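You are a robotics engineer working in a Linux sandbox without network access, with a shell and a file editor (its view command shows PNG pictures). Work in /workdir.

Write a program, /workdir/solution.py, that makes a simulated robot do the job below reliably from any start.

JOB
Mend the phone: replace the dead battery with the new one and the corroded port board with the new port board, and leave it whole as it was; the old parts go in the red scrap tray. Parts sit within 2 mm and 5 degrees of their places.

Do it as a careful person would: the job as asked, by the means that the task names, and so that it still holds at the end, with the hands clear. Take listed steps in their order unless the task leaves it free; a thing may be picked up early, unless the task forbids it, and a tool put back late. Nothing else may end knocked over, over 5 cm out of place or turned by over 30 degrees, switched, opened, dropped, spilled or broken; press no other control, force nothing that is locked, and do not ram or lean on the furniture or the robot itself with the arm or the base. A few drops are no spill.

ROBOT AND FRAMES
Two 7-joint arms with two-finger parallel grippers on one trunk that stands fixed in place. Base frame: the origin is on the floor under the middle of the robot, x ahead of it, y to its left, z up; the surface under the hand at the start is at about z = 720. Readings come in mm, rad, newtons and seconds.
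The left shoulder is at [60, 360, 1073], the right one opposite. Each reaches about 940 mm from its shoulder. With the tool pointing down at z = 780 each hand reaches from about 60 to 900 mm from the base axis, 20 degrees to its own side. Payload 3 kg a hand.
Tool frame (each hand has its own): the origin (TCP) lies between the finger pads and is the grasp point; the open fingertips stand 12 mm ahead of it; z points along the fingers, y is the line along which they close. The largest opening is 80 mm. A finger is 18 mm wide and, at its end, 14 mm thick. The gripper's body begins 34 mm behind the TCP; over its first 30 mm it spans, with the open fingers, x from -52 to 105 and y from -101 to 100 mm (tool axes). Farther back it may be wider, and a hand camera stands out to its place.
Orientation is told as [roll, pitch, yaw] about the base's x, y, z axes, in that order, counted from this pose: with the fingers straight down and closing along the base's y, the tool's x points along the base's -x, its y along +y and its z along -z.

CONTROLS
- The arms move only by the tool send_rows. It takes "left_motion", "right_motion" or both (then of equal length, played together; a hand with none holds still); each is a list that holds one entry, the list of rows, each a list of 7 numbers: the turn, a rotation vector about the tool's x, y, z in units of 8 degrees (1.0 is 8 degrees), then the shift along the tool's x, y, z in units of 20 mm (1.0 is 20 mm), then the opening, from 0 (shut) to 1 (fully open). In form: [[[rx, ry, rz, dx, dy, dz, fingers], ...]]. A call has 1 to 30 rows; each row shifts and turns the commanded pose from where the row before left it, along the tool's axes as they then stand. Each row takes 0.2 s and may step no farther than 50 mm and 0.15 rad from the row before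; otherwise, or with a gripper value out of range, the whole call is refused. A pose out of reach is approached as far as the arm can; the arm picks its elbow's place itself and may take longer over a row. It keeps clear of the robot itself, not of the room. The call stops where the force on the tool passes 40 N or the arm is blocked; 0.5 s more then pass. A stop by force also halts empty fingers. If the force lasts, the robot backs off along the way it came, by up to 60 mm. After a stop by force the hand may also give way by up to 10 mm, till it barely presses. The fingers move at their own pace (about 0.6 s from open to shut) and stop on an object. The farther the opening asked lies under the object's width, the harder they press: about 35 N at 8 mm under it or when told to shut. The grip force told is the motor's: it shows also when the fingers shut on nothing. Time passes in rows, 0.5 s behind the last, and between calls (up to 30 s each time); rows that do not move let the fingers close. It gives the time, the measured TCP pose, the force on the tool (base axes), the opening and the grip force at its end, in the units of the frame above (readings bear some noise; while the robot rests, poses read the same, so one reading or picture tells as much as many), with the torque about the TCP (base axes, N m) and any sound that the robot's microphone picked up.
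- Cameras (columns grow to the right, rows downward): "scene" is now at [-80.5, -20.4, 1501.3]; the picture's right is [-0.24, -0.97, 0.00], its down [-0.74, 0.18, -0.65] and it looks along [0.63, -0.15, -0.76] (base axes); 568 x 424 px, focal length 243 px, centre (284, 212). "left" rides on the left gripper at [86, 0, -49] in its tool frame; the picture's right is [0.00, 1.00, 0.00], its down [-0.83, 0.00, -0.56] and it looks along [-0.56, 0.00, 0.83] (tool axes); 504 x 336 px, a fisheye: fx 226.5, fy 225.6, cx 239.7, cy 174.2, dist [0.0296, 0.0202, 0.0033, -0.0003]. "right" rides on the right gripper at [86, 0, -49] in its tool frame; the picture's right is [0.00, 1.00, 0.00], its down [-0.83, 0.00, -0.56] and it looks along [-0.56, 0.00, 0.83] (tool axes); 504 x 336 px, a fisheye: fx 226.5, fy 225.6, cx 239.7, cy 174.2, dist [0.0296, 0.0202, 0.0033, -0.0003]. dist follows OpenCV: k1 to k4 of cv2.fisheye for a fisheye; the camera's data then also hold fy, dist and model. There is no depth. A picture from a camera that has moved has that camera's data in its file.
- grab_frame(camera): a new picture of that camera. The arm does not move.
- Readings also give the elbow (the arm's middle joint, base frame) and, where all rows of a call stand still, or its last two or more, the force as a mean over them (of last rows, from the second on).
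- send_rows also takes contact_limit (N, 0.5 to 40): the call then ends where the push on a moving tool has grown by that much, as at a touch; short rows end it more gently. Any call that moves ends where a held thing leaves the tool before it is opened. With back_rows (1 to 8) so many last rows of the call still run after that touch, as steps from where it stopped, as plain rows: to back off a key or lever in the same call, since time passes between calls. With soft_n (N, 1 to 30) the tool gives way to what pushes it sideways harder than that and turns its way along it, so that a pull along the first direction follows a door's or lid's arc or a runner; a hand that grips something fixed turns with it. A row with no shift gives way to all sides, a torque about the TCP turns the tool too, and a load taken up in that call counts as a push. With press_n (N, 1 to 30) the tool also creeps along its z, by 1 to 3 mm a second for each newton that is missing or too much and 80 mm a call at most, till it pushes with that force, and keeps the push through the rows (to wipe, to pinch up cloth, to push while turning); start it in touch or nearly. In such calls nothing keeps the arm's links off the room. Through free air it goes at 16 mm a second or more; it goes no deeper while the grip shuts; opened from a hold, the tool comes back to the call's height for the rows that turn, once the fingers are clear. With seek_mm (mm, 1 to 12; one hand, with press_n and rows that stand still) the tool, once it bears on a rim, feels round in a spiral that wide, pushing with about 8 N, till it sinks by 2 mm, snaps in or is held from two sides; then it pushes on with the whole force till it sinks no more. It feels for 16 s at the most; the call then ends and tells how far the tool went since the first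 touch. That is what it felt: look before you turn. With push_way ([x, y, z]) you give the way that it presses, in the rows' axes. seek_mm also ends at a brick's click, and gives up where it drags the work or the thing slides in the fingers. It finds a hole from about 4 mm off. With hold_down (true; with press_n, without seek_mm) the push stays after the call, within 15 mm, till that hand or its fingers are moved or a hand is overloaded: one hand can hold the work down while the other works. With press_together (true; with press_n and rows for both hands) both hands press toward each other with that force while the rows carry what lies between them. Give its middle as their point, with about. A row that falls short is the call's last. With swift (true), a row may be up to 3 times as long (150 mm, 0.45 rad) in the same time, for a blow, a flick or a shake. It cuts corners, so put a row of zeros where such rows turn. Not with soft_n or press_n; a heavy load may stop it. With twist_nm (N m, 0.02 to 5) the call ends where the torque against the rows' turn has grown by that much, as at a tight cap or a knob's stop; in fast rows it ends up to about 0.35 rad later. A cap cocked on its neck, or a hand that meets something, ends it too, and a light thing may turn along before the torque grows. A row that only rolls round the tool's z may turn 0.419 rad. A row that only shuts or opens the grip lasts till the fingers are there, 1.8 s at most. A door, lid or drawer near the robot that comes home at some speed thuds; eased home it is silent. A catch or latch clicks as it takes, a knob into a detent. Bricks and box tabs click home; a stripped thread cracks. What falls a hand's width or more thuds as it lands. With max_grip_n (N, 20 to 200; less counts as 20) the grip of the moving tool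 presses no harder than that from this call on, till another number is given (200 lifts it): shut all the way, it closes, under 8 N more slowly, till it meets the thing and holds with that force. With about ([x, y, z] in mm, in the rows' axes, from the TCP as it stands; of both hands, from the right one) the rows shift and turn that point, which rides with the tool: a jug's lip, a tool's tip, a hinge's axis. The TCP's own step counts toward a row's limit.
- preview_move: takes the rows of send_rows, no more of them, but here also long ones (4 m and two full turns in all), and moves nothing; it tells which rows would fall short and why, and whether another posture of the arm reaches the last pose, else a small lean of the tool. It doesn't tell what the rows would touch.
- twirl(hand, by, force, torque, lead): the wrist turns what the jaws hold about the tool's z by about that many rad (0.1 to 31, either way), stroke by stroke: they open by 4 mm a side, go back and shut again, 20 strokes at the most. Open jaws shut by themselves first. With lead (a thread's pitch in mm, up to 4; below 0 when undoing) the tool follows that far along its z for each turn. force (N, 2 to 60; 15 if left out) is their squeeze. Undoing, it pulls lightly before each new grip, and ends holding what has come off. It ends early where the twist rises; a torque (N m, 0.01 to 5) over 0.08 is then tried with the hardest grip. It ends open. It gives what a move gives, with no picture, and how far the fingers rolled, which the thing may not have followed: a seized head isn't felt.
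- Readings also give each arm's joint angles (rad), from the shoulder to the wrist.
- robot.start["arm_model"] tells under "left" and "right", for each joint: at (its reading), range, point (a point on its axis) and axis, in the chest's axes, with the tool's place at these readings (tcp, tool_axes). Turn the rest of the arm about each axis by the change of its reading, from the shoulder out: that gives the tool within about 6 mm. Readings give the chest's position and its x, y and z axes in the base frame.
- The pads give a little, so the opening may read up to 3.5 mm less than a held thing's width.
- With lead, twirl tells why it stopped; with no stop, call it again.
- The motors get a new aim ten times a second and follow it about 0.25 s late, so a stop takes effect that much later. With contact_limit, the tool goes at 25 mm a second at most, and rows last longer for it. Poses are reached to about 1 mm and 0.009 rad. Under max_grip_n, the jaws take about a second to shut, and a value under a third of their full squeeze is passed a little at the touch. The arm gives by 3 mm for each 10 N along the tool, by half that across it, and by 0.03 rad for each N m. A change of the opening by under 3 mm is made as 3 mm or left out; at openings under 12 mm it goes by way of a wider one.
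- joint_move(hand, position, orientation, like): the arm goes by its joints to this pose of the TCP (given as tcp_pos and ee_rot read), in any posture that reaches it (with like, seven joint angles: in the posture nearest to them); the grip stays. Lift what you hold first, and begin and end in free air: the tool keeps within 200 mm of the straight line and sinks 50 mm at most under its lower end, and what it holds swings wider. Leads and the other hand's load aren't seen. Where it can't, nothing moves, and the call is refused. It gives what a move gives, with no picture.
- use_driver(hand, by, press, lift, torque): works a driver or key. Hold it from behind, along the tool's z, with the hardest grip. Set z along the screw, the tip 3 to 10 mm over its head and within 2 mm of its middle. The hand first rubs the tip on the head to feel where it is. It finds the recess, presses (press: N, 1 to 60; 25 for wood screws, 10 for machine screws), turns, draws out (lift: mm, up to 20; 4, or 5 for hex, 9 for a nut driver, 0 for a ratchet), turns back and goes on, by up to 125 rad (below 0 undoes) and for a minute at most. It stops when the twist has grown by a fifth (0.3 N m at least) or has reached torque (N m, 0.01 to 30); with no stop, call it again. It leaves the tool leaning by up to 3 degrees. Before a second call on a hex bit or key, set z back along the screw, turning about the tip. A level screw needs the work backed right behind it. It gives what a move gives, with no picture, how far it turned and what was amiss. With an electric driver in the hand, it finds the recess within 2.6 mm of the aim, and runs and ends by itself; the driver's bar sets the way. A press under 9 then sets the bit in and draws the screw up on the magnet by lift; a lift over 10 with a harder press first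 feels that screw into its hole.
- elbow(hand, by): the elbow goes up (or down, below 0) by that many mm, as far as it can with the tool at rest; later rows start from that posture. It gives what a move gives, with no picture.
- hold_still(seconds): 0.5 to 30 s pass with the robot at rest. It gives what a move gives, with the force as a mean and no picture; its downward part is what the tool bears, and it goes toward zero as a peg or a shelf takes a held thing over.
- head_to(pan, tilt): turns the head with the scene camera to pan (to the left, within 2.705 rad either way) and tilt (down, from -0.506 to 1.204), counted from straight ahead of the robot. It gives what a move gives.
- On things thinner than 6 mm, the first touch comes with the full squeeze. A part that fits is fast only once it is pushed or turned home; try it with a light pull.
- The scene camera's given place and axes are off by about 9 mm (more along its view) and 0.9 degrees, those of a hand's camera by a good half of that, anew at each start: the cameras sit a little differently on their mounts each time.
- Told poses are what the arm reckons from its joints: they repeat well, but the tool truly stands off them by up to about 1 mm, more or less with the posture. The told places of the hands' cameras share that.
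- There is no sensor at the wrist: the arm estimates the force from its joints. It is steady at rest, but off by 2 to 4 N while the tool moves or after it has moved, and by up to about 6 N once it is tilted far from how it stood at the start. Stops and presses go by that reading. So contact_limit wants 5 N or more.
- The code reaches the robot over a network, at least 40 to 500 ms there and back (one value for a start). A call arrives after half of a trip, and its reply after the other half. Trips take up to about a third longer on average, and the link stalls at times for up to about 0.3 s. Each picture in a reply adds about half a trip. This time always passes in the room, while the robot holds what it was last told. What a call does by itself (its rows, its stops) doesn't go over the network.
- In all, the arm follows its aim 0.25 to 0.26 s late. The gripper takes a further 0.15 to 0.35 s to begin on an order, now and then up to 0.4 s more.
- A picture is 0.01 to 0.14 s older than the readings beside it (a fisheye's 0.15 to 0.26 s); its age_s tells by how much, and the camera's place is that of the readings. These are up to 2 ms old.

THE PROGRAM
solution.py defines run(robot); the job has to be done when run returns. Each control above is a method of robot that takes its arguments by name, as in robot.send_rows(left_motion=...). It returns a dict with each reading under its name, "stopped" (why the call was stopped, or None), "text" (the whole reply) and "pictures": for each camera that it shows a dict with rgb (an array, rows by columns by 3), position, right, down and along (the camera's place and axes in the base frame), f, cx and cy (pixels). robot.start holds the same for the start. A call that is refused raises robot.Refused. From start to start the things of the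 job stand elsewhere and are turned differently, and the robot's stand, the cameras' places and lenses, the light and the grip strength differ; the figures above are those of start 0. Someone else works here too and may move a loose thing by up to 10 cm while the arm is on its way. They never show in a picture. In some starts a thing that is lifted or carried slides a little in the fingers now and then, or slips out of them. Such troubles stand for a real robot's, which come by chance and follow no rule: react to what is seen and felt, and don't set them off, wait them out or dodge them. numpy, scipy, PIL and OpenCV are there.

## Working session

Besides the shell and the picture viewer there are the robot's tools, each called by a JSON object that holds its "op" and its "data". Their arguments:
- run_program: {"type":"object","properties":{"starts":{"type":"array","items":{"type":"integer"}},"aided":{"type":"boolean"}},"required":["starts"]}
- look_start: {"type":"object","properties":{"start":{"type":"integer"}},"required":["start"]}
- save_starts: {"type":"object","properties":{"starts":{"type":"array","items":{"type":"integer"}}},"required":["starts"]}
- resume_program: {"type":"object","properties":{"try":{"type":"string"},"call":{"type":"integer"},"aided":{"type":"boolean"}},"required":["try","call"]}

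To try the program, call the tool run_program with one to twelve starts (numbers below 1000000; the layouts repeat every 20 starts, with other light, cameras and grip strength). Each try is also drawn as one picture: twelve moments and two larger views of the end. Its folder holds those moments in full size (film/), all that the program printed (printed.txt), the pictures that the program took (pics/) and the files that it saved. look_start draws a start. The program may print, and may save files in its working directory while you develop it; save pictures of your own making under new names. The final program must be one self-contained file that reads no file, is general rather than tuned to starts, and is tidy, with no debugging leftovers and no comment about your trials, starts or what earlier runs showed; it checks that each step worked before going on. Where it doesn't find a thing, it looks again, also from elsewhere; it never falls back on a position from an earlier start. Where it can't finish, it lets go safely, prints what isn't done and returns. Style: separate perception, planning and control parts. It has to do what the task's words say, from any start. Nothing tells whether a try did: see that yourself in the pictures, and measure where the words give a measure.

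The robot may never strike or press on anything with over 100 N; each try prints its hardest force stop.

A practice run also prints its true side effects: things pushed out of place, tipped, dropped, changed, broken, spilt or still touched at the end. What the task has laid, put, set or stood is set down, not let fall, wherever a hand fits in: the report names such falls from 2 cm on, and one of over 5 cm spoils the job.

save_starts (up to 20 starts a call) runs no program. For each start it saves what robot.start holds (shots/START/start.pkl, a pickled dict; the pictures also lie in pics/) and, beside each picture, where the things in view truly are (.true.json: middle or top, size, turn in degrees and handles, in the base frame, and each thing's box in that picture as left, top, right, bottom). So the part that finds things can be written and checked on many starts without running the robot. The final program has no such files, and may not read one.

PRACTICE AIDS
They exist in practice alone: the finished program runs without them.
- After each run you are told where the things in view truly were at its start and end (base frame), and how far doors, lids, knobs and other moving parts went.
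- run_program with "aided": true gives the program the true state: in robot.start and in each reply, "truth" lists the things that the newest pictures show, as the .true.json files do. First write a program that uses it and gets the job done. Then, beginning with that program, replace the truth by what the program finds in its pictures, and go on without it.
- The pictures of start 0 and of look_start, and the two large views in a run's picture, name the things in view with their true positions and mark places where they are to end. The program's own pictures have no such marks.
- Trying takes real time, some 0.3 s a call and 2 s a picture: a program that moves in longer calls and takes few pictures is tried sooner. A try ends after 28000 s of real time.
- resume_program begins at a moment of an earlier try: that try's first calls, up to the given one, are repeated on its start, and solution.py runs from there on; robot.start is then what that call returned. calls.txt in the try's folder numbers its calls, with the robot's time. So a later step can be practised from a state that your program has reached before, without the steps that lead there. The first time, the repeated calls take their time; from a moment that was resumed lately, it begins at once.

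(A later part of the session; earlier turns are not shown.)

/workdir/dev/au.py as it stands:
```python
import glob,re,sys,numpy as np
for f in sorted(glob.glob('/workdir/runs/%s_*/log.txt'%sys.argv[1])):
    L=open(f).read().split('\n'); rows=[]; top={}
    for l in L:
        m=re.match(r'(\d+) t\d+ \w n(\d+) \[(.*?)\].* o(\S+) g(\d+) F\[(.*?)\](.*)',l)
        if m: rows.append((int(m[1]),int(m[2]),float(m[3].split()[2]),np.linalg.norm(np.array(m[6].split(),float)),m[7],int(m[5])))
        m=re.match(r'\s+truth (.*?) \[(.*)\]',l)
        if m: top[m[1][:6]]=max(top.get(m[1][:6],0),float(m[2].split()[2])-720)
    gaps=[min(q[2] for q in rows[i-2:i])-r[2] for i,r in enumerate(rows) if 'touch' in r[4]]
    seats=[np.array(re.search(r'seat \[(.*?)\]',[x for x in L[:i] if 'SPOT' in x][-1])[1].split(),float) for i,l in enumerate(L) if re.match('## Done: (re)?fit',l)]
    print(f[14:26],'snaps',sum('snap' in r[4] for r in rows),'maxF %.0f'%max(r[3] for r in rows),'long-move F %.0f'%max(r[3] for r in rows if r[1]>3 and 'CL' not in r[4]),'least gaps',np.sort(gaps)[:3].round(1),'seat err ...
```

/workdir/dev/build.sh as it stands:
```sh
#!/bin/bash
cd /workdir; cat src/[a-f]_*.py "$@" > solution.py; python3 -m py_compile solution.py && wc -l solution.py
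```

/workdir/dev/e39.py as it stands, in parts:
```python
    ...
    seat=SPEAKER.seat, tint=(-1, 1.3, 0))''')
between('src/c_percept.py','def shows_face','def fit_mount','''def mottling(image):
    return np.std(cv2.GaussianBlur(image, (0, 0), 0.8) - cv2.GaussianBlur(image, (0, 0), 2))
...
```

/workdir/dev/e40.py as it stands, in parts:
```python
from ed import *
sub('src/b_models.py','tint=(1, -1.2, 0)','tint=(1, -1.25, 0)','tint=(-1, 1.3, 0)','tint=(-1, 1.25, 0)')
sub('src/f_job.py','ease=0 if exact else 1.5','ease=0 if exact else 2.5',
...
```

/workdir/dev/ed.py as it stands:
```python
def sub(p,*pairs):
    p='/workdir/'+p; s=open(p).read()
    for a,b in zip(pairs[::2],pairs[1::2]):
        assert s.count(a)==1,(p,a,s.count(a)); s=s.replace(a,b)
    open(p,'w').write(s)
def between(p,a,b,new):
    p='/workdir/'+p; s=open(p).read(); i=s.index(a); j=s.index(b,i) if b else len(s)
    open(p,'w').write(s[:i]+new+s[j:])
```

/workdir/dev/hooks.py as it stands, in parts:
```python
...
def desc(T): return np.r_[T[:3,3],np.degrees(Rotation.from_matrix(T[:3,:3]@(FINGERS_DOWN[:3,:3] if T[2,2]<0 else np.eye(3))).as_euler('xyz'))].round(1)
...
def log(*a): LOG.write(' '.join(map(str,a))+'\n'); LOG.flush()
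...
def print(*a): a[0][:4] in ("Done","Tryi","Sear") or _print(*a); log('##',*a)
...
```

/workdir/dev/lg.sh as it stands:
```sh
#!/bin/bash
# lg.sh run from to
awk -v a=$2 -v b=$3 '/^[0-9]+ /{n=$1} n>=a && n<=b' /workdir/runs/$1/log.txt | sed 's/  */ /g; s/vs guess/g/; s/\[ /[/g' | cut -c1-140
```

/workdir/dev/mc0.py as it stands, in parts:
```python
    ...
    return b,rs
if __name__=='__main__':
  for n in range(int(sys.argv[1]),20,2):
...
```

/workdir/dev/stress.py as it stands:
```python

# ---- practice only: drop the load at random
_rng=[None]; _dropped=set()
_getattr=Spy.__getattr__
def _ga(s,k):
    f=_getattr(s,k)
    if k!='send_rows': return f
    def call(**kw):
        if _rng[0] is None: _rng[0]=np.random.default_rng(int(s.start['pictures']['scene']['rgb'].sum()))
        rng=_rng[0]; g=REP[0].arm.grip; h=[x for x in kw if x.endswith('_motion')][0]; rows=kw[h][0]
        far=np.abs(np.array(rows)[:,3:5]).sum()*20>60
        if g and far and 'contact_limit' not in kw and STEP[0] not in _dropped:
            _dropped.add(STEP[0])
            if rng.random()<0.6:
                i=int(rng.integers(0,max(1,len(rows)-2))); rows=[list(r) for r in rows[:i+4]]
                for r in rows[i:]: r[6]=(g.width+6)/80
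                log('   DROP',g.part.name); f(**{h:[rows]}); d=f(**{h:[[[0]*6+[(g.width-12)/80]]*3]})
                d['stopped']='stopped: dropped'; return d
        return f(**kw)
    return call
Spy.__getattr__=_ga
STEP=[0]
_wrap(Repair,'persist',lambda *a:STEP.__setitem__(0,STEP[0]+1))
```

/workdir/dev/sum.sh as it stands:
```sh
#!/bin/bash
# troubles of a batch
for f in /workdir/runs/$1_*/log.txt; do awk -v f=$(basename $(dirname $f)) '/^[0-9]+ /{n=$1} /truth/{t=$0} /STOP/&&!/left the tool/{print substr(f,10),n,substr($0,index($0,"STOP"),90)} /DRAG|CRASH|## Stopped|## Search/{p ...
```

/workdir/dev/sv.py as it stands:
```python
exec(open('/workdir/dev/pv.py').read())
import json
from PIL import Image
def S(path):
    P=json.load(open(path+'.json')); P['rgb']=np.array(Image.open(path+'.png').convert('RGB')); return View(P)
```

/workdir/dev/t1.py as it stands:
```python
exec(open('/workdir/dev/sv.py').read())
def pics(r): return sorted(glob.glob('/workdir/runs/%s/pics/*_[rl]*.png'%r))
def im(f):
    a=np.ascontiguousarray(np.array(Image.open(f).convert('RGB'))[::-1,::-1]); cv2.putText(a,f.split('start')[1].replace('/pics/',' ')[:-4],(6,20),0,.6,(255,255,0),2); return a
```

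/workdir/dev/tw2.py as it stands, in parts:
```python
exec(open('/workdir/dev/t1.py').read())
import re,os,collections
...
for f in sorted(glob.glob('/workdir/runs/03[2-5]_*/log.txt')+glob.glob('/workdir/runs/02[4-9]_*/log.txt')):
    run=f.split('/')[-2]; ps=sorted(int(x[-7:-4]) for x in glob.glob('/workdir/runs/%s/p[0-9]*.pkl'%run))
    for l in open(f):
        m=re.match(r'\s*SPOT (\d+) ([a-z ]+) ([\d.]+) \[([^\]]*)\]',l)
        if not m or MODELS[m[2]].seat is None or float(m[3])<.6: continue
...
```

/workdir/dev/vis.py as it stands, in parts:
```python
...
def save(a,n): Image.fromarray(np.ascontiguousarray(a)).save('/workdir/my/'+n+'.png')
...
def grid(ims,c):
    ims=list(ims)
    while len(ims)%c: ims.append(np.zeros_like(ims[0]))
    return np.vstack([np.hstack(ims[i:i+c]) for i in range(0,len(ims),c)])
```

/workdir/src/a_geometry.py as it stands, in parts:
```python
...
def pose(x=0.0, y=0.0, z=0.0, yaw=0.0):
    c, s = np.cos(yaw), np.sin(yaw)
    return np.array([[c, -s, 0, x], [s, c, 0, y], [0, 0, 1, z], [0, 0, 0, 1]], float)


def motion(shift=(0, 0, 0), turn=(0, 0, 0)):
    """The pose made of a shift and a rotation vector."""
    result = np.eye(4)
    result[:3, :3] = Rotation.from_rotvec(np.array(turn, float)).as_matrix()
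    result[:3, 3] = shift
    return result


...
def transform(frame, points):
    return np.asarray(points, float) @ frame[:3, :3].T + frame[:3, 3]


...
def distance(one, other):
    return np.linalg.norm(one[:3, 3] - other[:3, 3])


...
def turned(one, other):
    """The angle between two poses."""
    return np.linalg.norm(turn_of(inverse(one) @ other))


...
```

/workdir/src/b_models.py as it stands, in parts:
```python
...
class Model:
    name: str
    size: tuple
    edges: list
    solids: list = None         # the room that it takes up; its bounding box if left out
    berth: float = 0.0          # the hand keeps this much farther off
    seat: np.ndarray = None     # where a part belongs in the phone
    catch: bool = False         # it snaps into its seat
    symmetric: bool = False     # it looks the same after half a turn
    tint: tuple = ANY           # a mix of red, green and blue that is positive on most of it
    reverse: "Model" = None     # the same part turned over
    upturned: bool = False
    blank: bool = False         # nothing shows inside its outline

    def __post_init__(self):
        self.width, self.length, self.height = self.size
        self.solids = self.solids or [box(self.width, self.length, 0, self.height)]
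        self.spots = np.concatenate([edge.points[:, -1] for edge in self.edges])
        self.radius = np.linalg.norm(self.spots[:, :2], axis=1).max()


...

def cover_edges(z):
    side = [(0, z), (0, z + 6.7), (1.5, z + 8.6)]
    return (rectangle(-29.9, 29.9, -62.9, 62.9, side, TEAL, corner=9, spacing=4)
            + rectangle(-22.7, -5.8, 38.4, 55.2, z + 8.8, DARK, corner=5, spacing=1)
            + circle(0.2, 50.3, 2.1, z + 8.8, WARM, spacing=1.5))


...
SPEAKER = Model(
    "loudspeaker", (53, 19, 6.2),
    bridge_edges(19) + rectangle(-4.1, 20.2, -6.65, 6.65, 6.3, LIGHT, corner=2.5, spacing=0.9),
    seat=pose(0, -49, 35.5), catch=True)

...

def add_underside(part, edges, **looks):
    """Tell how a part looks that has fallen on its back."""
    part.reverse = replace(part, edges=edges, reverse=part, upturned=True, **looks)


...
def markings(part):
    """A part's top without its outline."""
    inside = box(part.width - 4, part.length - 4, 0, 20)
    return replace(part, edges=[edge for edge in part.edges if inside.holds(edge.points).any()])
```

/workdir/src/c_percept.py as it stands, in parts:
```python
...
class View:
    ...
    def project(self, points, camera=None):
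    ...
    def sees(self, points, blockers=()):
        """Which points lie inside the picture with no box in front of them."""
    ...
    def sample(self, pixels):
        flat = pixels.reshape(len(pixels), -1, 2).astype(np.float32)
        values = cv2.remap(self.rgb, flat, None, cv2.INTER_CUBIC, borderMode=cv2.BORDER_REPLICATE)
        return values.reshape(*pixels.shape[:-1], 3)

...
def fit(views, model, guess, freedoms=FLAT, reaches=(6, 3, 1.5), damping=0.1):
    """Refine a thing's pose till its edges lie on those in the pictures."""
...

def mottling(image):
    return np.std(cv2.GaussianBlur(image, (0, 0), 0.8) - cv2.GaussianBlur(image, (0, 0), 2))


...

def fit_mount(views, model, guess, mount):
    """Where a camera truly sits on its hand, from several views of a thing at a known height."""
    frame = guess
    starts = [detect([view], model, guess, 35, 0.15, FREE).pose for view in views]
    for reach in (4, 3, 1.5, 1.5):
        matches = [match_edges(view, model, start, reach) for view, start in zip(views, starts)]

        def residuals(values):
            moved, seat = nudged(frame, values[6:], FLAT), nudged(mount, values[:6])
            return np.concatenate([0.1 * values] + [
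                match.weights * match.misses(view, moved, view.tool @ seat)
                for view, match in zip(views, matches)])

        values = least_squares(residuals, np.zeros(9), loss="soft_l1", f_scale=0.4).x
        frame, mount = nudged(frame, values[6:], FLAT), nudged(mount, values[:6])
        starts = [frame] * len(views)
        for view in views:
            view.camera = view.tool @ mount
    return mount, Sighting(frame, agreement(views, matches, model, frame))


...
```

```bash
cd /workdir; dev/sum.sh 036 | grep -v -E "WILL|Searching"; python3 dev/au.py 036 | cut -c1-160; grep -n -B8 -A2 -E "truth clamped" runs/036_start455/log.txt | sed 's/  */ /g' | cut -c1-140 | head -60
```

```text
441 90 DRAG-FLIPPED coil plate
441 266 DRAG-LEAF none
441 END 429 drops 0
444 113 DRAG-FLIPPED loudspeaker
444 351 DRAG-LEAF coil plate 90 0.3 66
444 END 598 drops 0
448 158 DRAG-FLIPPED corroded port board
448 282 DRAG-LEAF loudspeaker 45 0.3 77
448 418 the left hand was stopped in row 13 (left hand): the held thing left the tool; |  back cover [ 610. -18. 760. -180. 0.]
448 END 459 drops 0
449 117  9 (right hand): the held thing left the tool |  dead battery [655. -54. 722. 145. 0.]
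449 155 DRAG-FLIPPED dead battery
449 295 DRAG-LEAF loudspeaker 80 0.3 70
449 END 491 drops 0
450 158 DRAG-FLIPPED corroded port board
450 287 DRAG-LEAF loudspeaker 45 0.3 67
450 321 DRAG loudspeaker [ 658.8 -274.4 740.4 0. 17.2 92.9] [ 7.76 28.98] 0.3s
450 338 DRAG loudspeaker [ 661.3 -270.9 738.2 0. 0. -72.3] [21.21 21.21] 0.3s
450 END 494 drops 0
451 158 DRAG-FLIPPED corroded port board
451 218  22 (right hand): the held thing left the too |  corroded port board [ 616. -124. 738. -67. 180.]
451 319 DRAG-LEAF loudspeaker 45 0.3 68
451 END 500 drops 0
452 219 DRAG-FLIPPED new battery
452 341 DRAG-LEAF coil plate 70 0.3 72
452 476 the left hand was stopped in row 10 (left hand): the held thing left the tool; |  back cover [498. 10. 736. 176. 17.]
452 509  9 (right hand): the held thing left the tool |  back cover [ 407. 39. 724. -175. 0.]
452 END 564 drops 0
453 219 DRAG-FLIPPED new battery
453 332 DRAG-LEAF coil plate 90 0.3 66
453 END 536 drops 0
455 112 DRAG-FLIPPED loudspeaker
455 145 the loudspeaker is not held; the fingers are 0 mm apart. |  clamped phone [ 553. -26. 740. -175. 0.]
455 513 DRAG-LEAF coil plate 60 0.3 74
455 END 686 drops 0
456 220 DRAG-FLIPPED new battery
456 343 DRAG-LEAF coil plate 80 0 74
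456 END 511 drops 0
036_start441 snaps 3 maxF 19 long-move F 6 least gaps [5.6 5.9 6.3] seat err [0.2 0.7 0.  0.2] highest load 334.0
036_start444 snaps 3 maxF 29 long-move F 6 least gaps [5.3 5.6 5.6] seat err [0.3 0.6 0.  0.5] highest load 334.0
036_start448 snaps 3 maxF 23 long-move F 6 least gaps [3.1 5.1 5.3] seat err [0.5 0.9 0.  0.5] highest load 335.0
036_start449 snaps 3 maxF 20 long-move F 7 least gaps [4.9 5.  5.6] seat err [0.4 0.4 0.  0.4] highest load 328.0
036_start450 snaps 3 maxF 20 long-move F 6 least gaps [5.1 5.2 6. ] seat err [0.3 0.2 0.  0.3] highest load 333.0
036_start451 snaps 3 maxF 22 long-move F 8 least gaps [4.5 5.4 5.7] seat err [0.1 0.5 0.  0.3] highest load 335.0
036_start452 snaps 3 maxF 22 long-move F 5 least gaps [4.6 5.6 5.9] seat err [0.4 0.5 0.  0.3] highest load 335.0
036_start453 snaps 3 maxF 22 long-move F 9 least gaps [3.7 4.7 5.2] seat err [0.4 0.5 0.  0.4] highest load 335.0
036_start455 snaps 3 maxF 23 long-move F 11 least gaps [5.3 5.6 6. ] seat err [0.4 0.2 0.  0.3] highest load 334.0
036_start456 snaps 3 maxF 17 long-move F 7 least gaps [3.2 4.5 5.6] seat err [0.2 0.6 0.  0.3] highest load 334.0
183- PLAN loudspeaker Aside [ 0. -8.4 7.3 17.2 0. 0. ] 2.8 10 [ 355.4 17.1 720. 0. 0. -179.9] 0.8s
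184-141 t314 r n30 [567.8 44.7 776. ] [ 3.9 20.2 84.5] o63.2 g0 F[-3.9 -1.1 3. ] 
185-142 t315 r n1 [567.8 44.7 776.1] [ 3.9 20.2 84.5] o63.2 g0 F[-4. -1.1 3. ] 
186-143 t316 r n2 [567.8 44.7 776.1] [ 3.9 20.2 84.5] o63.2 g0 F[-4. -1.1 3. ] 
187-144 t320 r n17 [567.8 44.4 765.9] [ 3.9 20.2 84.5] o63.2 g0 F[-0.4 -1.5 3.3] CL 
188-145 t324 r n4 [570.4 44.9 770.3] [ 3.6 20.1 84.5] o0.0 g22 F[ 4.7 -2.2 9.1] 
189- truth dead battery [ 552. -11. 758. -175. 0.]
190- truth corroded port board [ 550. 28. 760. -168. 14.]
191: truth clamped phone [ 553. -26. 740. -175. 0.]
192-## Trying again: the loudspeaker is not held; the fingers are 0 mm apart.
193-146 t326 r n3 [570.4 44.8 770.3] [ 3.5 20.1 84.5] o61.2 g0 F[ 0. -3.3 2.7] 
```

```bash
cd /workdir; dev/lg.sh 036_start455 112 330 | grep -E "SPOT|##|PLAN|NOTE|truth (corr|clamp)" | cut -c1-120 | head -50
```

```text
 SPOT 118 loudspeaker 0.47 [435.6 110.9 731.4 -11.4 -4.6 -4. ] g [-61.9 -57. 11.4 176. ] 4.1s
## Searching for the loudspeaker.
 NOTE mat of new parts [0.7 -3.9 0.8]
 SPOT 121 loudspeaker 0.77 [467.8 153.1 703.2 -7.4 -2.6 -1.8] g [-94.2 -99.2 -16.8 178.2] 3.3s
 SPOT 127 loudspeaker 0.71 [355. 46.7 720. 0. 0. 2.2] g [-108.6 -111.8 7.5 4.3] 4.0s
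 SPOT 134 loudspeaker 0.64 [435.4 167.9 755.4 -3.8 3.8 49.6] g [85.1 117.9 35.4 47.3] 3.8s
 SPOT 140 loudspeaker 0.84 [564.9 31.7 750.3 3. -3.8 173.2] g [-19.4 -186.1 -18.8 123.9] seat [-5.6 -1.3 -5.2 3. -3.8 -6
 PLAN loudspeaker Aside [0. -8.4 7.3 17.2 0. 0. ] 2.8 10 [355.4 17.1 720. 0. 0. -179.9] 0.8s
 truth corroded port board [550. 28. 760. -168. 14.]
 truth clamped phone [553. -26. 740. -175. 0.]
## Trying again: the loudspeaker is not held; the fingers are 0 mm apart.
 SPOT 152 back cover 1.00 [439.9 65.6 720. 0. 0. -179.9] g [-0. -0. 0. 0.] 0.5s
 SPOT 158 coil plate 1.00 [559.8 -150.1 720. 0. 0. -180. ] g [0. -0. 0. -0.1] 0.3s
 SPOT 164 loudspeaker 0.61 [551.2 9. 753.5 -13.8 1.6 5.7] g [13.7 24.2 0.5 -167.6] 5.1s
 NOTE phone [7.5 -1.2 4.7]
 SPOT 170 loudspeaker 0.68 [551.8 -33.5 754.6 -0.8 2.4 -173.1] g [-3.6 -41.3 -9.1 -179.8] 5.3s
 SPOT 176 loudspeaker 0.69 [543.5 43.7 738.7 1.1 -9.1 -167. ] g [-0.3 -77.4 -17.1 6. ] seat [3.7 -12.9 -16.8 1.1 -9.1 8.
## Searching for the loudspeaker.
 SPOT 179 loudspeaker 0.80 [570.5 34.4 753. 0. 0. -175.3] g [-2.5 -3.3 0. 11.4] 3.2s
 SPOT 185 loudspeaker 0.68 [547.3 9.6 751. 10.4 -4.5 -175.8] g [25.2 22.8 -2. -0.5] 4.4s
 SPOT 191 loudspeaker 0.62 [557.2 -34. 755.5 0. 0. -174.8] g [-6.4 44.5 -3. 0.2] 4.3s
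 SPOT 197 loudspeaker 0.72 [572.1 38.9 748.1 -6.1 7.7 -176.7] g [-21.5 -71.3 -7.4 -1.9] 5.0s
 SPOT 200 loudspeaker 0.80 [540.6 -96.3 720. 0. 0. 5.3] g [11.9 129.9 -33. -168. ] 3.7s
 SPOT 207 loudspeaker 0.70 [544.9 -34.7 754.2 -0.3 -0.7 4.4] g [10. 61. 34.2 -0.8] 4.8s
 SPOT 213 loudspeaker 0.69 [558. -33.5 754. -1. 0.2 -174.9] g [13.1 0.1 -0.4 -179.3] 5.2s
 SPOT 219 loudspeaker 0.79 [545.2 34.4 749.6 -8.9 1.7 -177.3] g [6.7 -68.7 -5.5 -2.4] seat [2.5 -3.3 -5.9 -8.9 1.7 -2.1]
 SPOT 222 loudspeaker 0.80 [538.1 -36.8 748.3 -0.3 1.7 4. ] g [21.3 71.2 -4.7 -169.3] 4.4s
 SPOT 229 loudspeaker 0.73 [558.2 -33.4 753.5 -1. -0.7 -175.1] g [20.1 2. 5.8 -179.1] 5.2s
 SPOT 235 loudspeaker 0.72 [545.2 33.6 750.2 -8.7 0.4 -176.8] g [7.2 -67.8 -4.6 -1.7] seat [2.4 -2.4 -5.3 -8.7 0.4 -1.4]
 SPOT 241 loudspeaker 0.60 [571.1 -32.8 754.2 0.4 4.3 -174.3] g [-22.1 66.4 14.1 3. ] 4.2s
 SPOT 244 loudspeaker 0.83 [591.5 54.1 706.7 -4.1 1.4 -176.5] g [-21.1 -25.3 -46.3 10.2] 3.8s
 SPOT 250 loudspeaker 0.59 [517.9 33.5 737.5 -11.9 1.7 5.4] g [73.9 13.7 33.7 -178.2] 3.8s
 SPOT 256 loudspeaker 0.82 [553.1 -56.9 753.6 10.9 0.7 -175.1] g [25.9 -94.9 -2.7 179. ] 4.8s
 SPOT 262 loudspeaker 0.72 [542.7 56.9 729.6 -13.1 1.5 -176.1] g [0.9 -116.8 -1.9 -1.2] 4.3s
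 SPOT 265 loudspeaker 0.84 [529.1 48.4 768.7 1.6 10.4 -84.4] g [40.2 -12.3 15.7 102.4] 1.2s
 SPOT 272 loudspeaker 0.69 [542.1 53.7 742.1 19.3 -1.8 4.5] g [0.8 12.7 -27.3 89.2] 4.2s
 SPOT 278 loudspeaker 0.80 [554.2 -53.7 755.1 8.2 2.5 -170.5] g [4.1 -97.7 47.8 -175. ] 1.7s
 SPOT 284 loudspeaker 0.72 [523.7 30.7 750.9 10.2 4.6 10.3] g [16.4 -87.9 9.1 -178.1] 4.2s
 SPOT 284 loudspeaker 0.00 [569.1 28.3 758.8 0. 0. -175.4] g [-1.8 2.8 5.8 11.4] 2.5s
 SPOT 284 loudspeaker 0.75 [593.8 -89.4 732.8 -0.6 3.1 3.9] g [-40.2 116.9 -20.2 -169.4] 2.3s
 SPOT 284 loudspeaker 0.00 [560.6 32.9 748.8 -5. 3.8 169.1] g [7.2 -0.7 -4.2 -4.2] seat [-12.4 -0.7 -6.7 -5. 3.8 -15.6] 
 SPOT 284 loudspeaker 0.83 [586.4 -88.4 740.1 -2.5 11. 1.9] g [-32.6 116.8 -12.9 -171.4] 1.9s
 SPOT 284 loudspeaker 0.83 [680.8 -77.3 746.5 5.9 -0.2 90.2] g [-125.1 94.7 -6.5 -83.1] 1.8s
 SPOT 287 loudspeaker 0.78 [562.9 -31.2 747.2 8.4 5.3 4.6] g [-131.8 47.5 -5.8 -168.7] 3.2s
 SPOT 293 loudspeaker 0.65 [557.7 -33.4 753.7 -0.6 -0.1 -174.9] g [-6. -0.8 6.2 -178.7] 3.6s
 SPOT 297 loudspeaker 0.84 [547.5 38.6 729.8 24.5 -3.5 -174.6] g [-108.3 -20. -23.2 12.1] seat [0.3 -6.8 -25.7 24.5 -3.5
 SPOT 303 loudspeaker 0.59 [633.9 121.8 754.8 -4. 2.3 57.3] g [-92.1 -55.3 59. -130.8] 4.4s
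 SPOT 309 loudspeaker 0.72 [568.6 43. 748.8 2.7 10.9 -84.2] g [-101.3 13. -9.1 -141.9] 4.2s
 SPOT 315 loudspeaker 0.68 [551.2 9.5 753.5 -12.3 0.2 4.8] g [30.1 -20.2 11.6 88.9] 4.1s
 SPOT 318 loudspeaker 0.81 [551.3 -33.9 753. 0. 0. -173.9] g [-120.5 51.5 0. 12.8] 1.2s
```

```bash
cd /workdir/dev; cat > fp.py <<'E'
exec(open('/workdir/dev/t1.py').read())
import re,os,collections
def sightings(pats=('03[2-9]','02[4-9]'),least=.6):
  for f in sorted(sum([glob.glob('/workdir/runs/%s_*/log.txt'%p) for p in pats],[])):
    run=f.split('/')[-2]; ps=sorted(int(x[-7:-4]) for x in glob.glob('/workdir/runs/%s/p[0-9]*.pkl'%run))
    for l in open(f):
        m=re.match(r'\s*SPOT (\d+) ([a-z ]+) ([\d.]+) \[([^\]]*)\]',l)
        if not m or MODELS[m[2]].seat is None or float(m[3])<least: continue
        n=int(m[1]); vs=[W(run,k) for k in [k for k in ps if k<=n][-2:]]; x=np.array(m[4].split(),float); p=MODELS[m[2]]
        if abs(distance(vs[0].tool,vs[1].tool)-56)>4 or turned(vs[0].tool,vs[1].tool)>.05: vs=vs[1:]
        t=vs[-1].P['truth'].get(p.name)
        if t is None: continue
        T=motion(x[:3],Rotation.from_euler('xyz',x[3:],degrees=True).as_rotvec())
        yield run,n,p,t[4]>90,np.hypot(*(t[:2]-x[:2])),float(m[3]),vs,T
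if __name__=='__main__':
  res=collections.defaultdict(list); ims=[]
  for run,n,p,up,d,s,vs,T in sightings():
    if 4<d<25: continue
    res[p.name[:8]+('^' if up and d<4 else ''),'true' if d<4 else 'FALSE',len(vs)].append(s)
    if p is SPEAKER and (d<4 and not up and (s<.93 or n%13==0) or d>25 and s>.79):
        c=vs[-1].project(T[:3,3]); a=np.ascontiguousarray(cv2.resize(cv2.getRectSubPix(vs[-1].rgb.astype(np.uint8),(130,90),tuple(c)),None,fx=2,fy=2)[::-1,::-1]); cv2.putText(a,'%s %.2f %d'%('T' if d<4 else 'F',s,len(vs)),(4,16),0,.5,(255,255,0),2); ims.append(a)
  for k,v in sorted(res.items()): print(k,len(v),np.percentile(v,[0,5,25,50,95,100]))
  save(grid(ims[:42],7),'a')
E
python3 fp.py
```

```text
('back cov', 'FALSE', 2) 2 [0.88 0.89 0.91 0.94 0.99 1.  ]
('back cov', 'true', 1) 2 [0.82 0.83 0.86 0.91 0.99 1.  ]
('back cov', 'true', 2) 273 [0.78 0.9  0.97 0.99 1.   1.  ]
('back cov^', 'true', 2) 19 [0.81 0.82 0.93 1.   1.   1.  ]
('coil pla', 'FALSE', 1) 1 [0.62 0.62 0.62 0.62 0.62 0.62]
('coil pla', 'true', 1) 6 [1. 1. 1. 1. 1. 1.]
('coil pla', 'true', 2) 270 [0.75 0.88 0.91 0.95 1.   1.  ]
('coil pla^', 'true', 1) 5 [1. 1. 1. 1. 1. 1.]
('coil pla^', 'true', 2) 20 [0.84 0.91 0.99 1.   1.   1.  ]
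('corroded', 'FALSE', 1) 2 [0.64 0.64 0.65 0.67 0.69 0.69]
('corroded', 'FALSE', 2) 8 [0.64 0.68 0.8  0.83 0.89 0.9 ]
('corroded', 'true', 1) 3 [0.73 0.73 0.74 0.76 0.88 0.89]
('corroded', 'true', 2) 145 [0.66 0.75 0.89 0.91 0.95 0.97]
('corroded^', 'true', 1) 11 [0.84 0.84 0.92 0.96 1.   1.  ]
('corroded^', 'true', 2) 28 [0.82 0.83 0.87 0.93 0.98 1.  ]
('dead bat', 'FALSE', 1) 3 [0.78 0.78 0.78 0.78 0.85 0.86]
('dead bat', 'FALSE', 2) 7 [0.63 0.65 0.71 0.77 0.96 0.97]
('dead bat', 'true', 2) 133 [0.62 0.83 0.95 0.98 1.   1.  ]
('dead bat^', 'true', 1) 10 [1. 1. 1. 1. 1. 1.]
('dead bat^', 'true', 2) 18 [0.82 0.87 0.9  0.94 0.98 0.99]
('loudspea', 'FALSE', 1) 25 [0.68 0.75 0.8  0.82 0.89 0.89]
('loudspea', 'FALSE', 2) 89 [0.6  0.61 0.65 0.7  0.83 1.  ]
('loudspea', 'true', 1) 3 [1. 1. 1. 1. 1. 1.]
('loudspea', 'true', 2) 256 [0.77 0.81 0.83 0.86 1.   1.  ]
('loudspea^', 'true', 2) 38 [0.61 0.9  1.   1.   1.   1.  ]
('new batt', 'FALSE', 2) 1 [0.98 0.98 0.98 0.98 0.98 0.98]
('new batt', 'true', 1) 2 [0.98 0.98 0.98 0.98 0.99 0.99]
('new batt', 'true', 2) 142 [0.8  0.87 0.92 0.94 0.99 1.  ]
('new batt^', 'true', 1) 7 [0.62 0.64 0.67 0.67 0.71 0.71]
('new batt^', 'true', 2) 29 [0.6  0.61 0.89 0.98 1.   1.  ]
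('new port', 'FALSE', 1) 22 [0.6  0.62 0.62 0.64 0.75 0.8 ]
('new port', 'FALSE', 2) 17 [0.67 0.67 0.69 0.73 0.89 0.96]
('new port', 'true', 2) 146 [0.83 0.91 0.96 0.99 1.   1.  ]
('new port^', 'true', 2) 8 [0.85 0.86 0.88 0.9  0.9  0.9 ]
```

View /workdir/my/a.png

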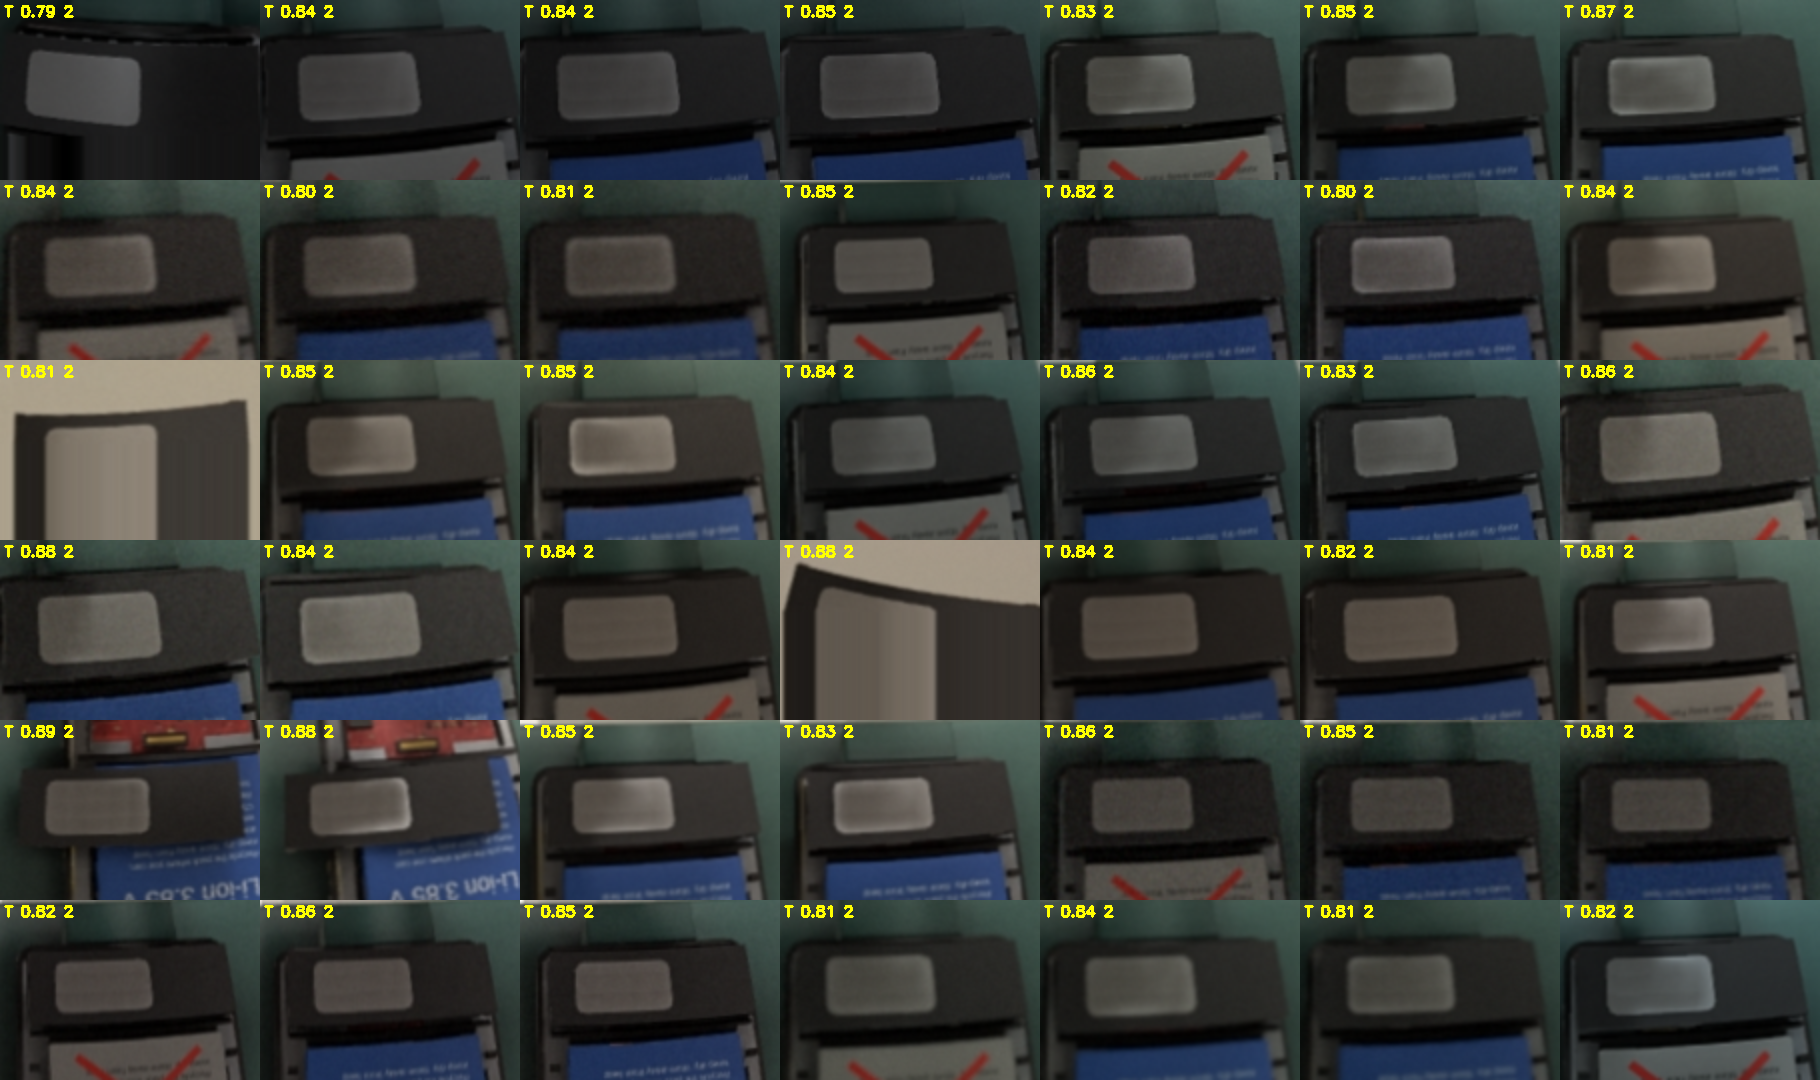

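```bash
cd /workdir/dev; cat > fp2.py <<'E'
__name__='x'; exec(open('/workdir/dev/fp.py').read())
def field(x0,x1,y0,y1,z):
    x,y=np.meshgrid(np.linspace(x0,x1,19),np.linspace(y0,y1,19)); return np.dstack([x,y,np.full_like(x,z)])
F=[field(-2,18,-4.5,4.5,6.3),field(-24,-6,-7.5,7.5,6.2)]
res=collections.defaultdict(list)
for run,n,p,up,d,s,vs,T in sightings():
    if p is not SPEAKER or 4<d<25 or up and d<4: continue
    r=[]
    for v in vs:
        if not all(v.sees(transform(T,f)).all() for f in F): continue
        I=[v.sample(v.project(transform(T,f))) for f in F]
        r.append([max(mottling(i) for i in I),(np.percentile(I[0].mean(-1),5)/np.percentile(I[1].mean(-1),95)),max(mottling(i) for i in I)/abs(I[0].mean()-I[1].mean())])
    if not r: res[d<4,'unseen'].append([s]*4); continue
    r=np.array(r); res[d<4,''].append([r[:,0].min(),r[:,1].max(),r[:,2].min(),fit(vs,markings(p),T,reaches=[1.5]).score])
    if d>25 and r[:,0].min()<3: print(run,n,s,desc(T).round(),np.array(res[d<4,''][-1]))
for k,v in res.items(): print(k,len(v)); print(np.percentile(v,[0,2,10,50,90,98,100],axis=0).T)
E
python3 fp2.py | sed 's/  */ /g' | cut -c1-150
```

```text
Traceback (most recent call last):
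  File "/workdir/dev/fp2.py", line 1, in <module>
    __name__='x'; exec(open('/workdir/dev/fp.py').read())
                  ~~~~^^^^^^^^^^^^^^^^^^^^^^^^^^^^^^^^^^^
  File "<string>", line 1, in <module>
  File "<string>", line 1, in <module>
  File "<string>", line 1, in <module>
  File "<string>", line 2, in <module>
  File "<string>", line 26, in <module>
AttributeError: 'NoneType' object has no attribute '__dict__'. Did you mean: '__dir__'?
```

```bash
cd /workdir/dev; sed -i "1s/.*/exec(open('\/workdir\/dev\/fp.py').read().split('if __name__')[0])/" fp2.py; python3 fp2.py | sed 's/  */ /g' | cut -c1-150
```

```text
035_start440 140 1.0 [ 611. -138. 720. 0. 0. -180.] [0.68 1.72 0.02 1. ]
035_start440 310 0.84 [611. 32. 757. 0. 0. 180.] [0.96 2.4 0.02 1. ]
035_start440 324 0.81 [ 610. 31. 756. 0. 0. -180.] [1.11 3.11 0.02 1. ]
035_start446 171 0.65 [564. -90. 749. 22. 4. 180.] [2.44 1.06 0.1 0.8 ]
035_start446 177 0.68 [564. -89. 749. 11. 1. 180.] [2.09 0.91 0.16 0.82]
035_start446 180 0.78 [558. -79. 735. 0. 0. 0.] [2.78 2.8 0.03 0.84]
035_start447 179 0.85 [ 671. -138. 734. 11. 9. -73.] [2.14 1.12 0.06 1. ]
035_start447 201 0.86 [ 690. -149. 715. 25. 7. -72.] [1.95 1.2 0.04 1. ]
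036_start444 155 0.68 [447. -26. 756. -13. 2. 2.] [1.71 1.19 0.02 0.75]
036_start444 194 0.81 [ 400. -166. 742. 7. -14. 173.] [1.98 0.94 0.32 1. ]
036_start444 209 0.89 [ 412. -167. 726. 15. -8. 168.] [2.35 0.97 0.16 1. ]
036_start450 298 0.66 [ 672. -186. 746. 6. -3. -177.] [2.95 0.87 0.08 0.88]
036_start455 121 0.77 [468. 153. 703. -7. -3. -2.] [1.35 1.71 0.01 1. ]
036_start455 272 0.69 [542. 54. 742. 19. -2. 4.] [2.33 0.75 0.23 0.81]
036_start455 284 0.75 [594. -89. 733. -1. 3. 4.] [1.46 1.13 0.05 0.12]
036_start455 284 0.83 [586. -88. 740. -2. 11. 2.] [1.58 1.09 0.06 0.03]
(np.True_, 'unseen') 5
[[0.79 0.79 0.8 0.88 0.99 1. 1. ]
 [0.79 0.79 0.8 0.88 0.99 1. 1. ]
 [0.79 0.79 0.8 0.88 0.99 1. 1. ]
 [0.79 0.79 0.8 0.88 0.99 1. 1. ]]
(np.True_, '') 254
[[0.3 0.42 0.55 0.95 1.51 1.8 2.11]
 [1.53 1.61 1.72 2.29 3.03 3.42 4.11]
 [0. 0.01 0.01 0.02 0.03 0.03 0.05]
 [0.83 0.96 1. 1. 1. 1. 1. ]]
(np.False_, '') 108
[[ 0.68 1.15 2.27 9.1 19.37 21.95 26.33]
 [ 0.09 0.12 0.19 0.74 1.68 2.37 3.11]
 [ 0.01 0.02 0.06 0.34 1.61 3.34 9.34]
 [ 0.03 0.61 0.72 0.82 1. 1. 1. ]]
(np.False_, 'unseen') 6
[[0.64 0.65 0.68 0.76 0.79 0.82 0.83]
 [0.64 0.65 0.68 0.76 0.79 0.82 0.83]
 [0.64 0.65 0.68 0.76 0.79 0.82 0.83]
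 [0.64 0.65 0.68 0.76 0.79 0.82 0.83]]
```

```bash
cd /workdir/dev; cat > e41.py <<'E'
from ed import *
sub('src/b_models.py',
'''    blank: bool = False         # nothing shows inside its outline
''','',
'''    reverse: "Model" = None ''','''    blanks: tuple = ()          # patches on it that are each of one shade, the darkest first
    reverse: "Model" = None ''',
'''def cover_edges(z):''','''def patch(x0, x1, y0, y1, z):
    """A level grid of points."""
    x, y = np.meshgrid(np.linspace(x0, x1, 19), np.linspace(y0, y1, 19))
    return np.dstack([x, y, np.full_like(x, z)])


def inner_patch(part):
    return patch(-0.36, 0.36, -0.36, 0.36, 0.5) * part.size


def cover_edges(z):''',
'''    seat=pose(0, -49, 35.5), catch=True)''','''    seat=pose(0, -49, 35.5), catch=True,
    blanks=(patch(-24, -6, -7.5, 7.5, 6.2), patch(-2, 18, -4.5, 4.5, 6.3)))''',
'''def add_underside(part, edges, **looks):''','''def add_underside(part, edges, blank=False, **looks):''',
'''    part.reverse = replace(part, edges=edges, reverse=part, upturned=True, **looks)''',
'''    part.reverse = replace(part, edges=edges, blanks=(inner_patch(part),) if blank else (),
                           reverse=part, upturned=True, **looks)''')
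between('src/c_percept.py','def mottling','def fit_mount','''def shows_tint(view, part, place):
    points = transform(place, inner_patch(part))
    colours = view.sample(view.project(points))[view.sees(points)]
    return len(colours) > 0 and np.median(colours @ part.tint) >= 0


def shows_blanks(view, part, place):
    lightest = 0
    for blank in part.blanks:
        points = transform(place, blank)
        image = view.sample(view.project(points))
        mottling = np.std(cv2.GaussianBlur(image, (0, 0), 0.8) - cv2.GaussianBlur(image, (0, 0), 2))
        dark, light = np.percentile(image.mean(axis=-1), (5, 95))
        if not view.sees(points).all() or mottling > 3 or dark < 1.25 * lightest:
            return False
        lightest = light
    return True


def shows_face(views, part, place):
    """Whether the inside of a part's outline looks as it should.

    The outline itself is the same for a part's two faces, and for an old part and a new one.
    """
    if not any(shows_tint(view, part, place) and shows_blanks(view, part, place) for view in views):
        return False
    return part.upturned or fit(views, markings(part), place, reaches=[1.5]).score > 0.4


''')
E
python3 e41.py; cat > fp3.py <<'E'
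exec(open('/workdir/dev/fp.py').read().split('if __name__')[0])
res=collections.Counter(); ims=[]
for run,n,p,up,d,s,vs,T in sightings():
    if 4<d<25: continue
    q=p.reverse if up and d<4 else p
    ok=shows_face(vs,q,T); res[p.name[:8],'true' if d<4 else 'false',bool(ok)]+=1
    if ok!=(d<4) and s>.7:
        c=vs[-1].project(T[:3,3]); a=np.ascontiguousarray(cv2.resize(cv2.getRectSubPix(vs[-1].rgb.astype(np.uint8),(160,110),tuple(c)),None,fx=1.5,fy=1.5)[::-1,::-1]); cv2.putText(a,'%s %.2f %d %s'%('T' if d<4 else 'F',s,len(vs),p.name[:7]),(4,16),0,.5,(255,255,0),2); cv2.putText(a,run[1:3]+run[-4:]+' %d'%n,(4,158),0,.5,(255,255,0),2); ims.append(a)
print(sorted(res.items())); save(grid(ims[:42],7),'a')
E
python3 fp3.py
```

```text
[(('back cov', 'false', False), 2), (('back cov', 'true', False), 1), (('back cov', 'true', True), 293), (('coil pla', 'false', True), 1), (('coil pla', 'true', False), 5), (('coil pla', 'true', True), 296), (('corroded', 'false', False), 8), (('corroded', 'false', True), 2), (('corroded', 'true', False), 5), (('corroded', 'true', True), 182), (('dead bat', 'false', False), 9), (('dead bat', 'false', True), 1), (('dead bat', 'true', True), 161), (('loudspea', 'false', False), 109), (('loudspea', 'false', True), 5), (('loudspea', 'true', False), 21), (('loudspea', 'true', True), 276), (('new batt', 'false', True), 1), (('new batt', 'true', True), 180), (('new port', 'false', False), 37), (('new port', 'false', True), 2), (('new port', 'true', True), 154)]
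```

View /workdir/my/a.png

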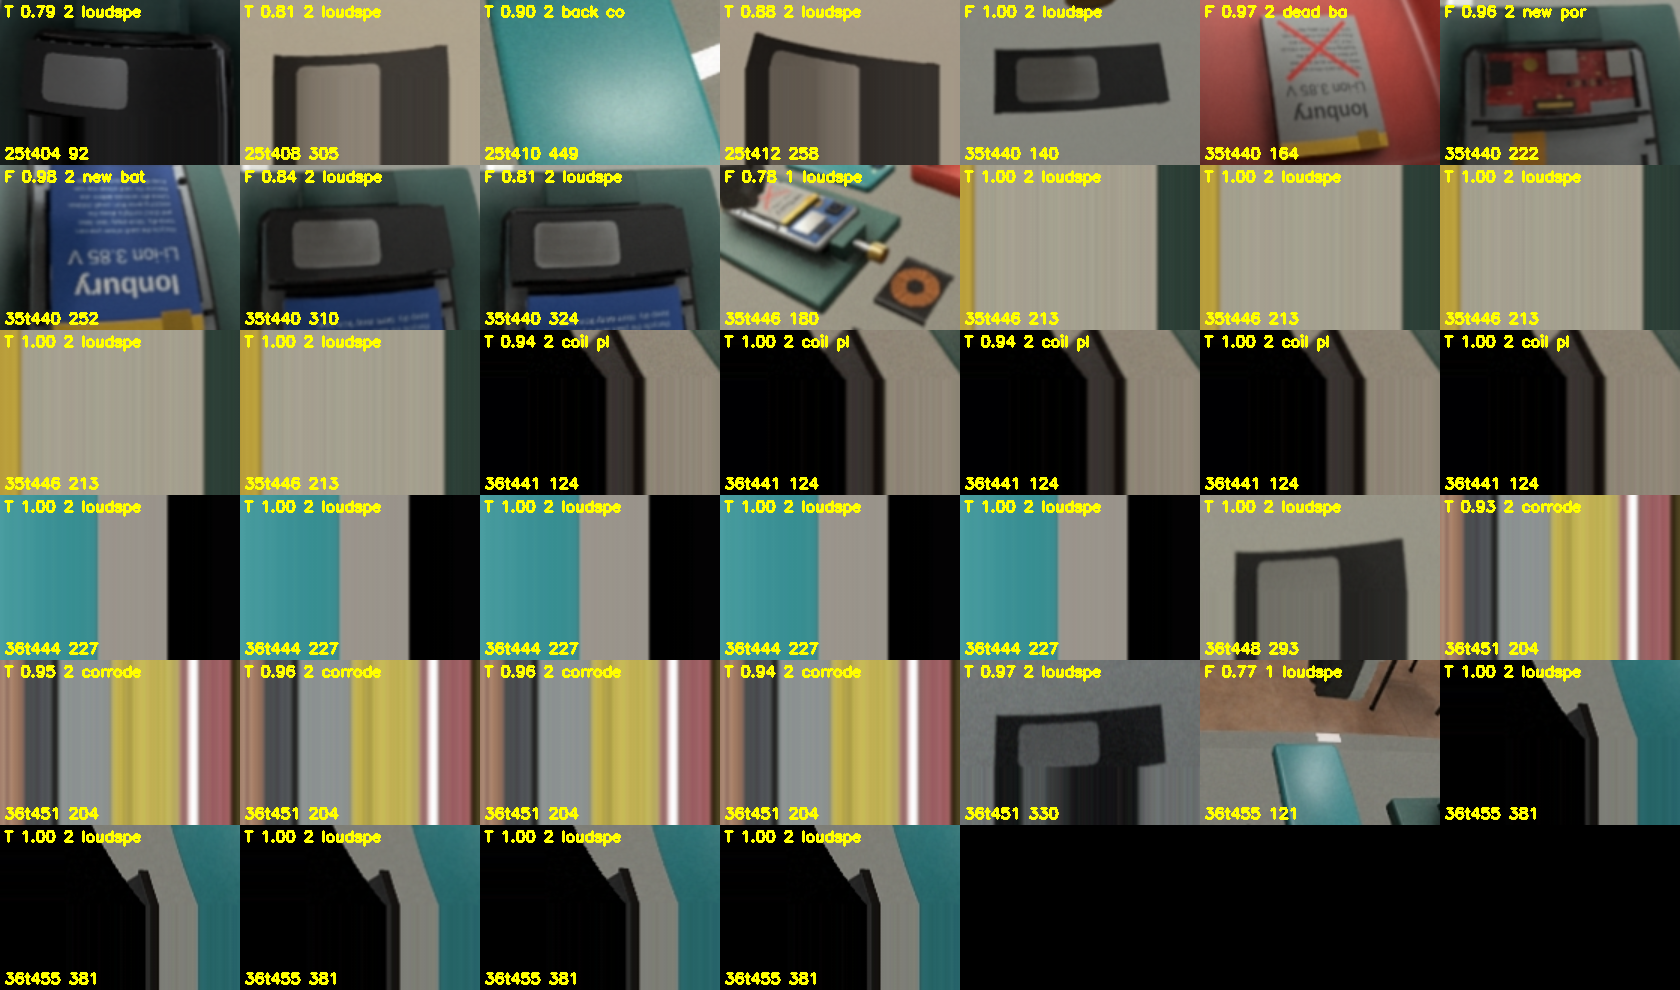

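```bash
cd /workdir; dev/build.sh; awk 'length>100{print FILENAME":"FNR": "length}' src/*.py; python3 - <<'E'
import ast,re
s=open('/workdir/solution.py').read(); t=ast.parse(s)
names=set()
for n in ast.walk(t):
    if isinstance(n,(ast.FunctionDef,ast.ClassDef)): names.add(n.name)
    elif isinstance(n,ast.Name) and isinstance(n.ctx,ast.Store): names.add(n.id)
    elif isinstance(n,ast.Attribute) and isinstance(n.ctx,ast.Store): names.add(n.attr)
    elif isinstance(n,ast.alias): names.add(n.asname or n.name)
    elif isinstance(n,ast.arg): names.add(n.arg)
print([n for n in names if len(re.findall(r'\b'+n+r'\b',s))<2])
L=s.split('\n')
for i,l in enumerate(L):
    if re.match(r'(def|class|@)',l) and not L[i-1].startswith('@') and not (L[i-1]=='' and (L[i-2]=='' or L[i-2].startswith('# =='))): print('blank',i+1,l)
    if l!=l.rstrip(): print('ws',i+1)
    if l=='' and L[i-1]=='' and L[i-2]=='' and i>2: print('3 blanks',i+1)
E
mkdir -p old/src_037; cp src/*.py old/src_037; dev/build.sh dev/hooks.py dev/stress.py
```

```text
1737 solution.py
['__post_init__']
1828 solution.py
```

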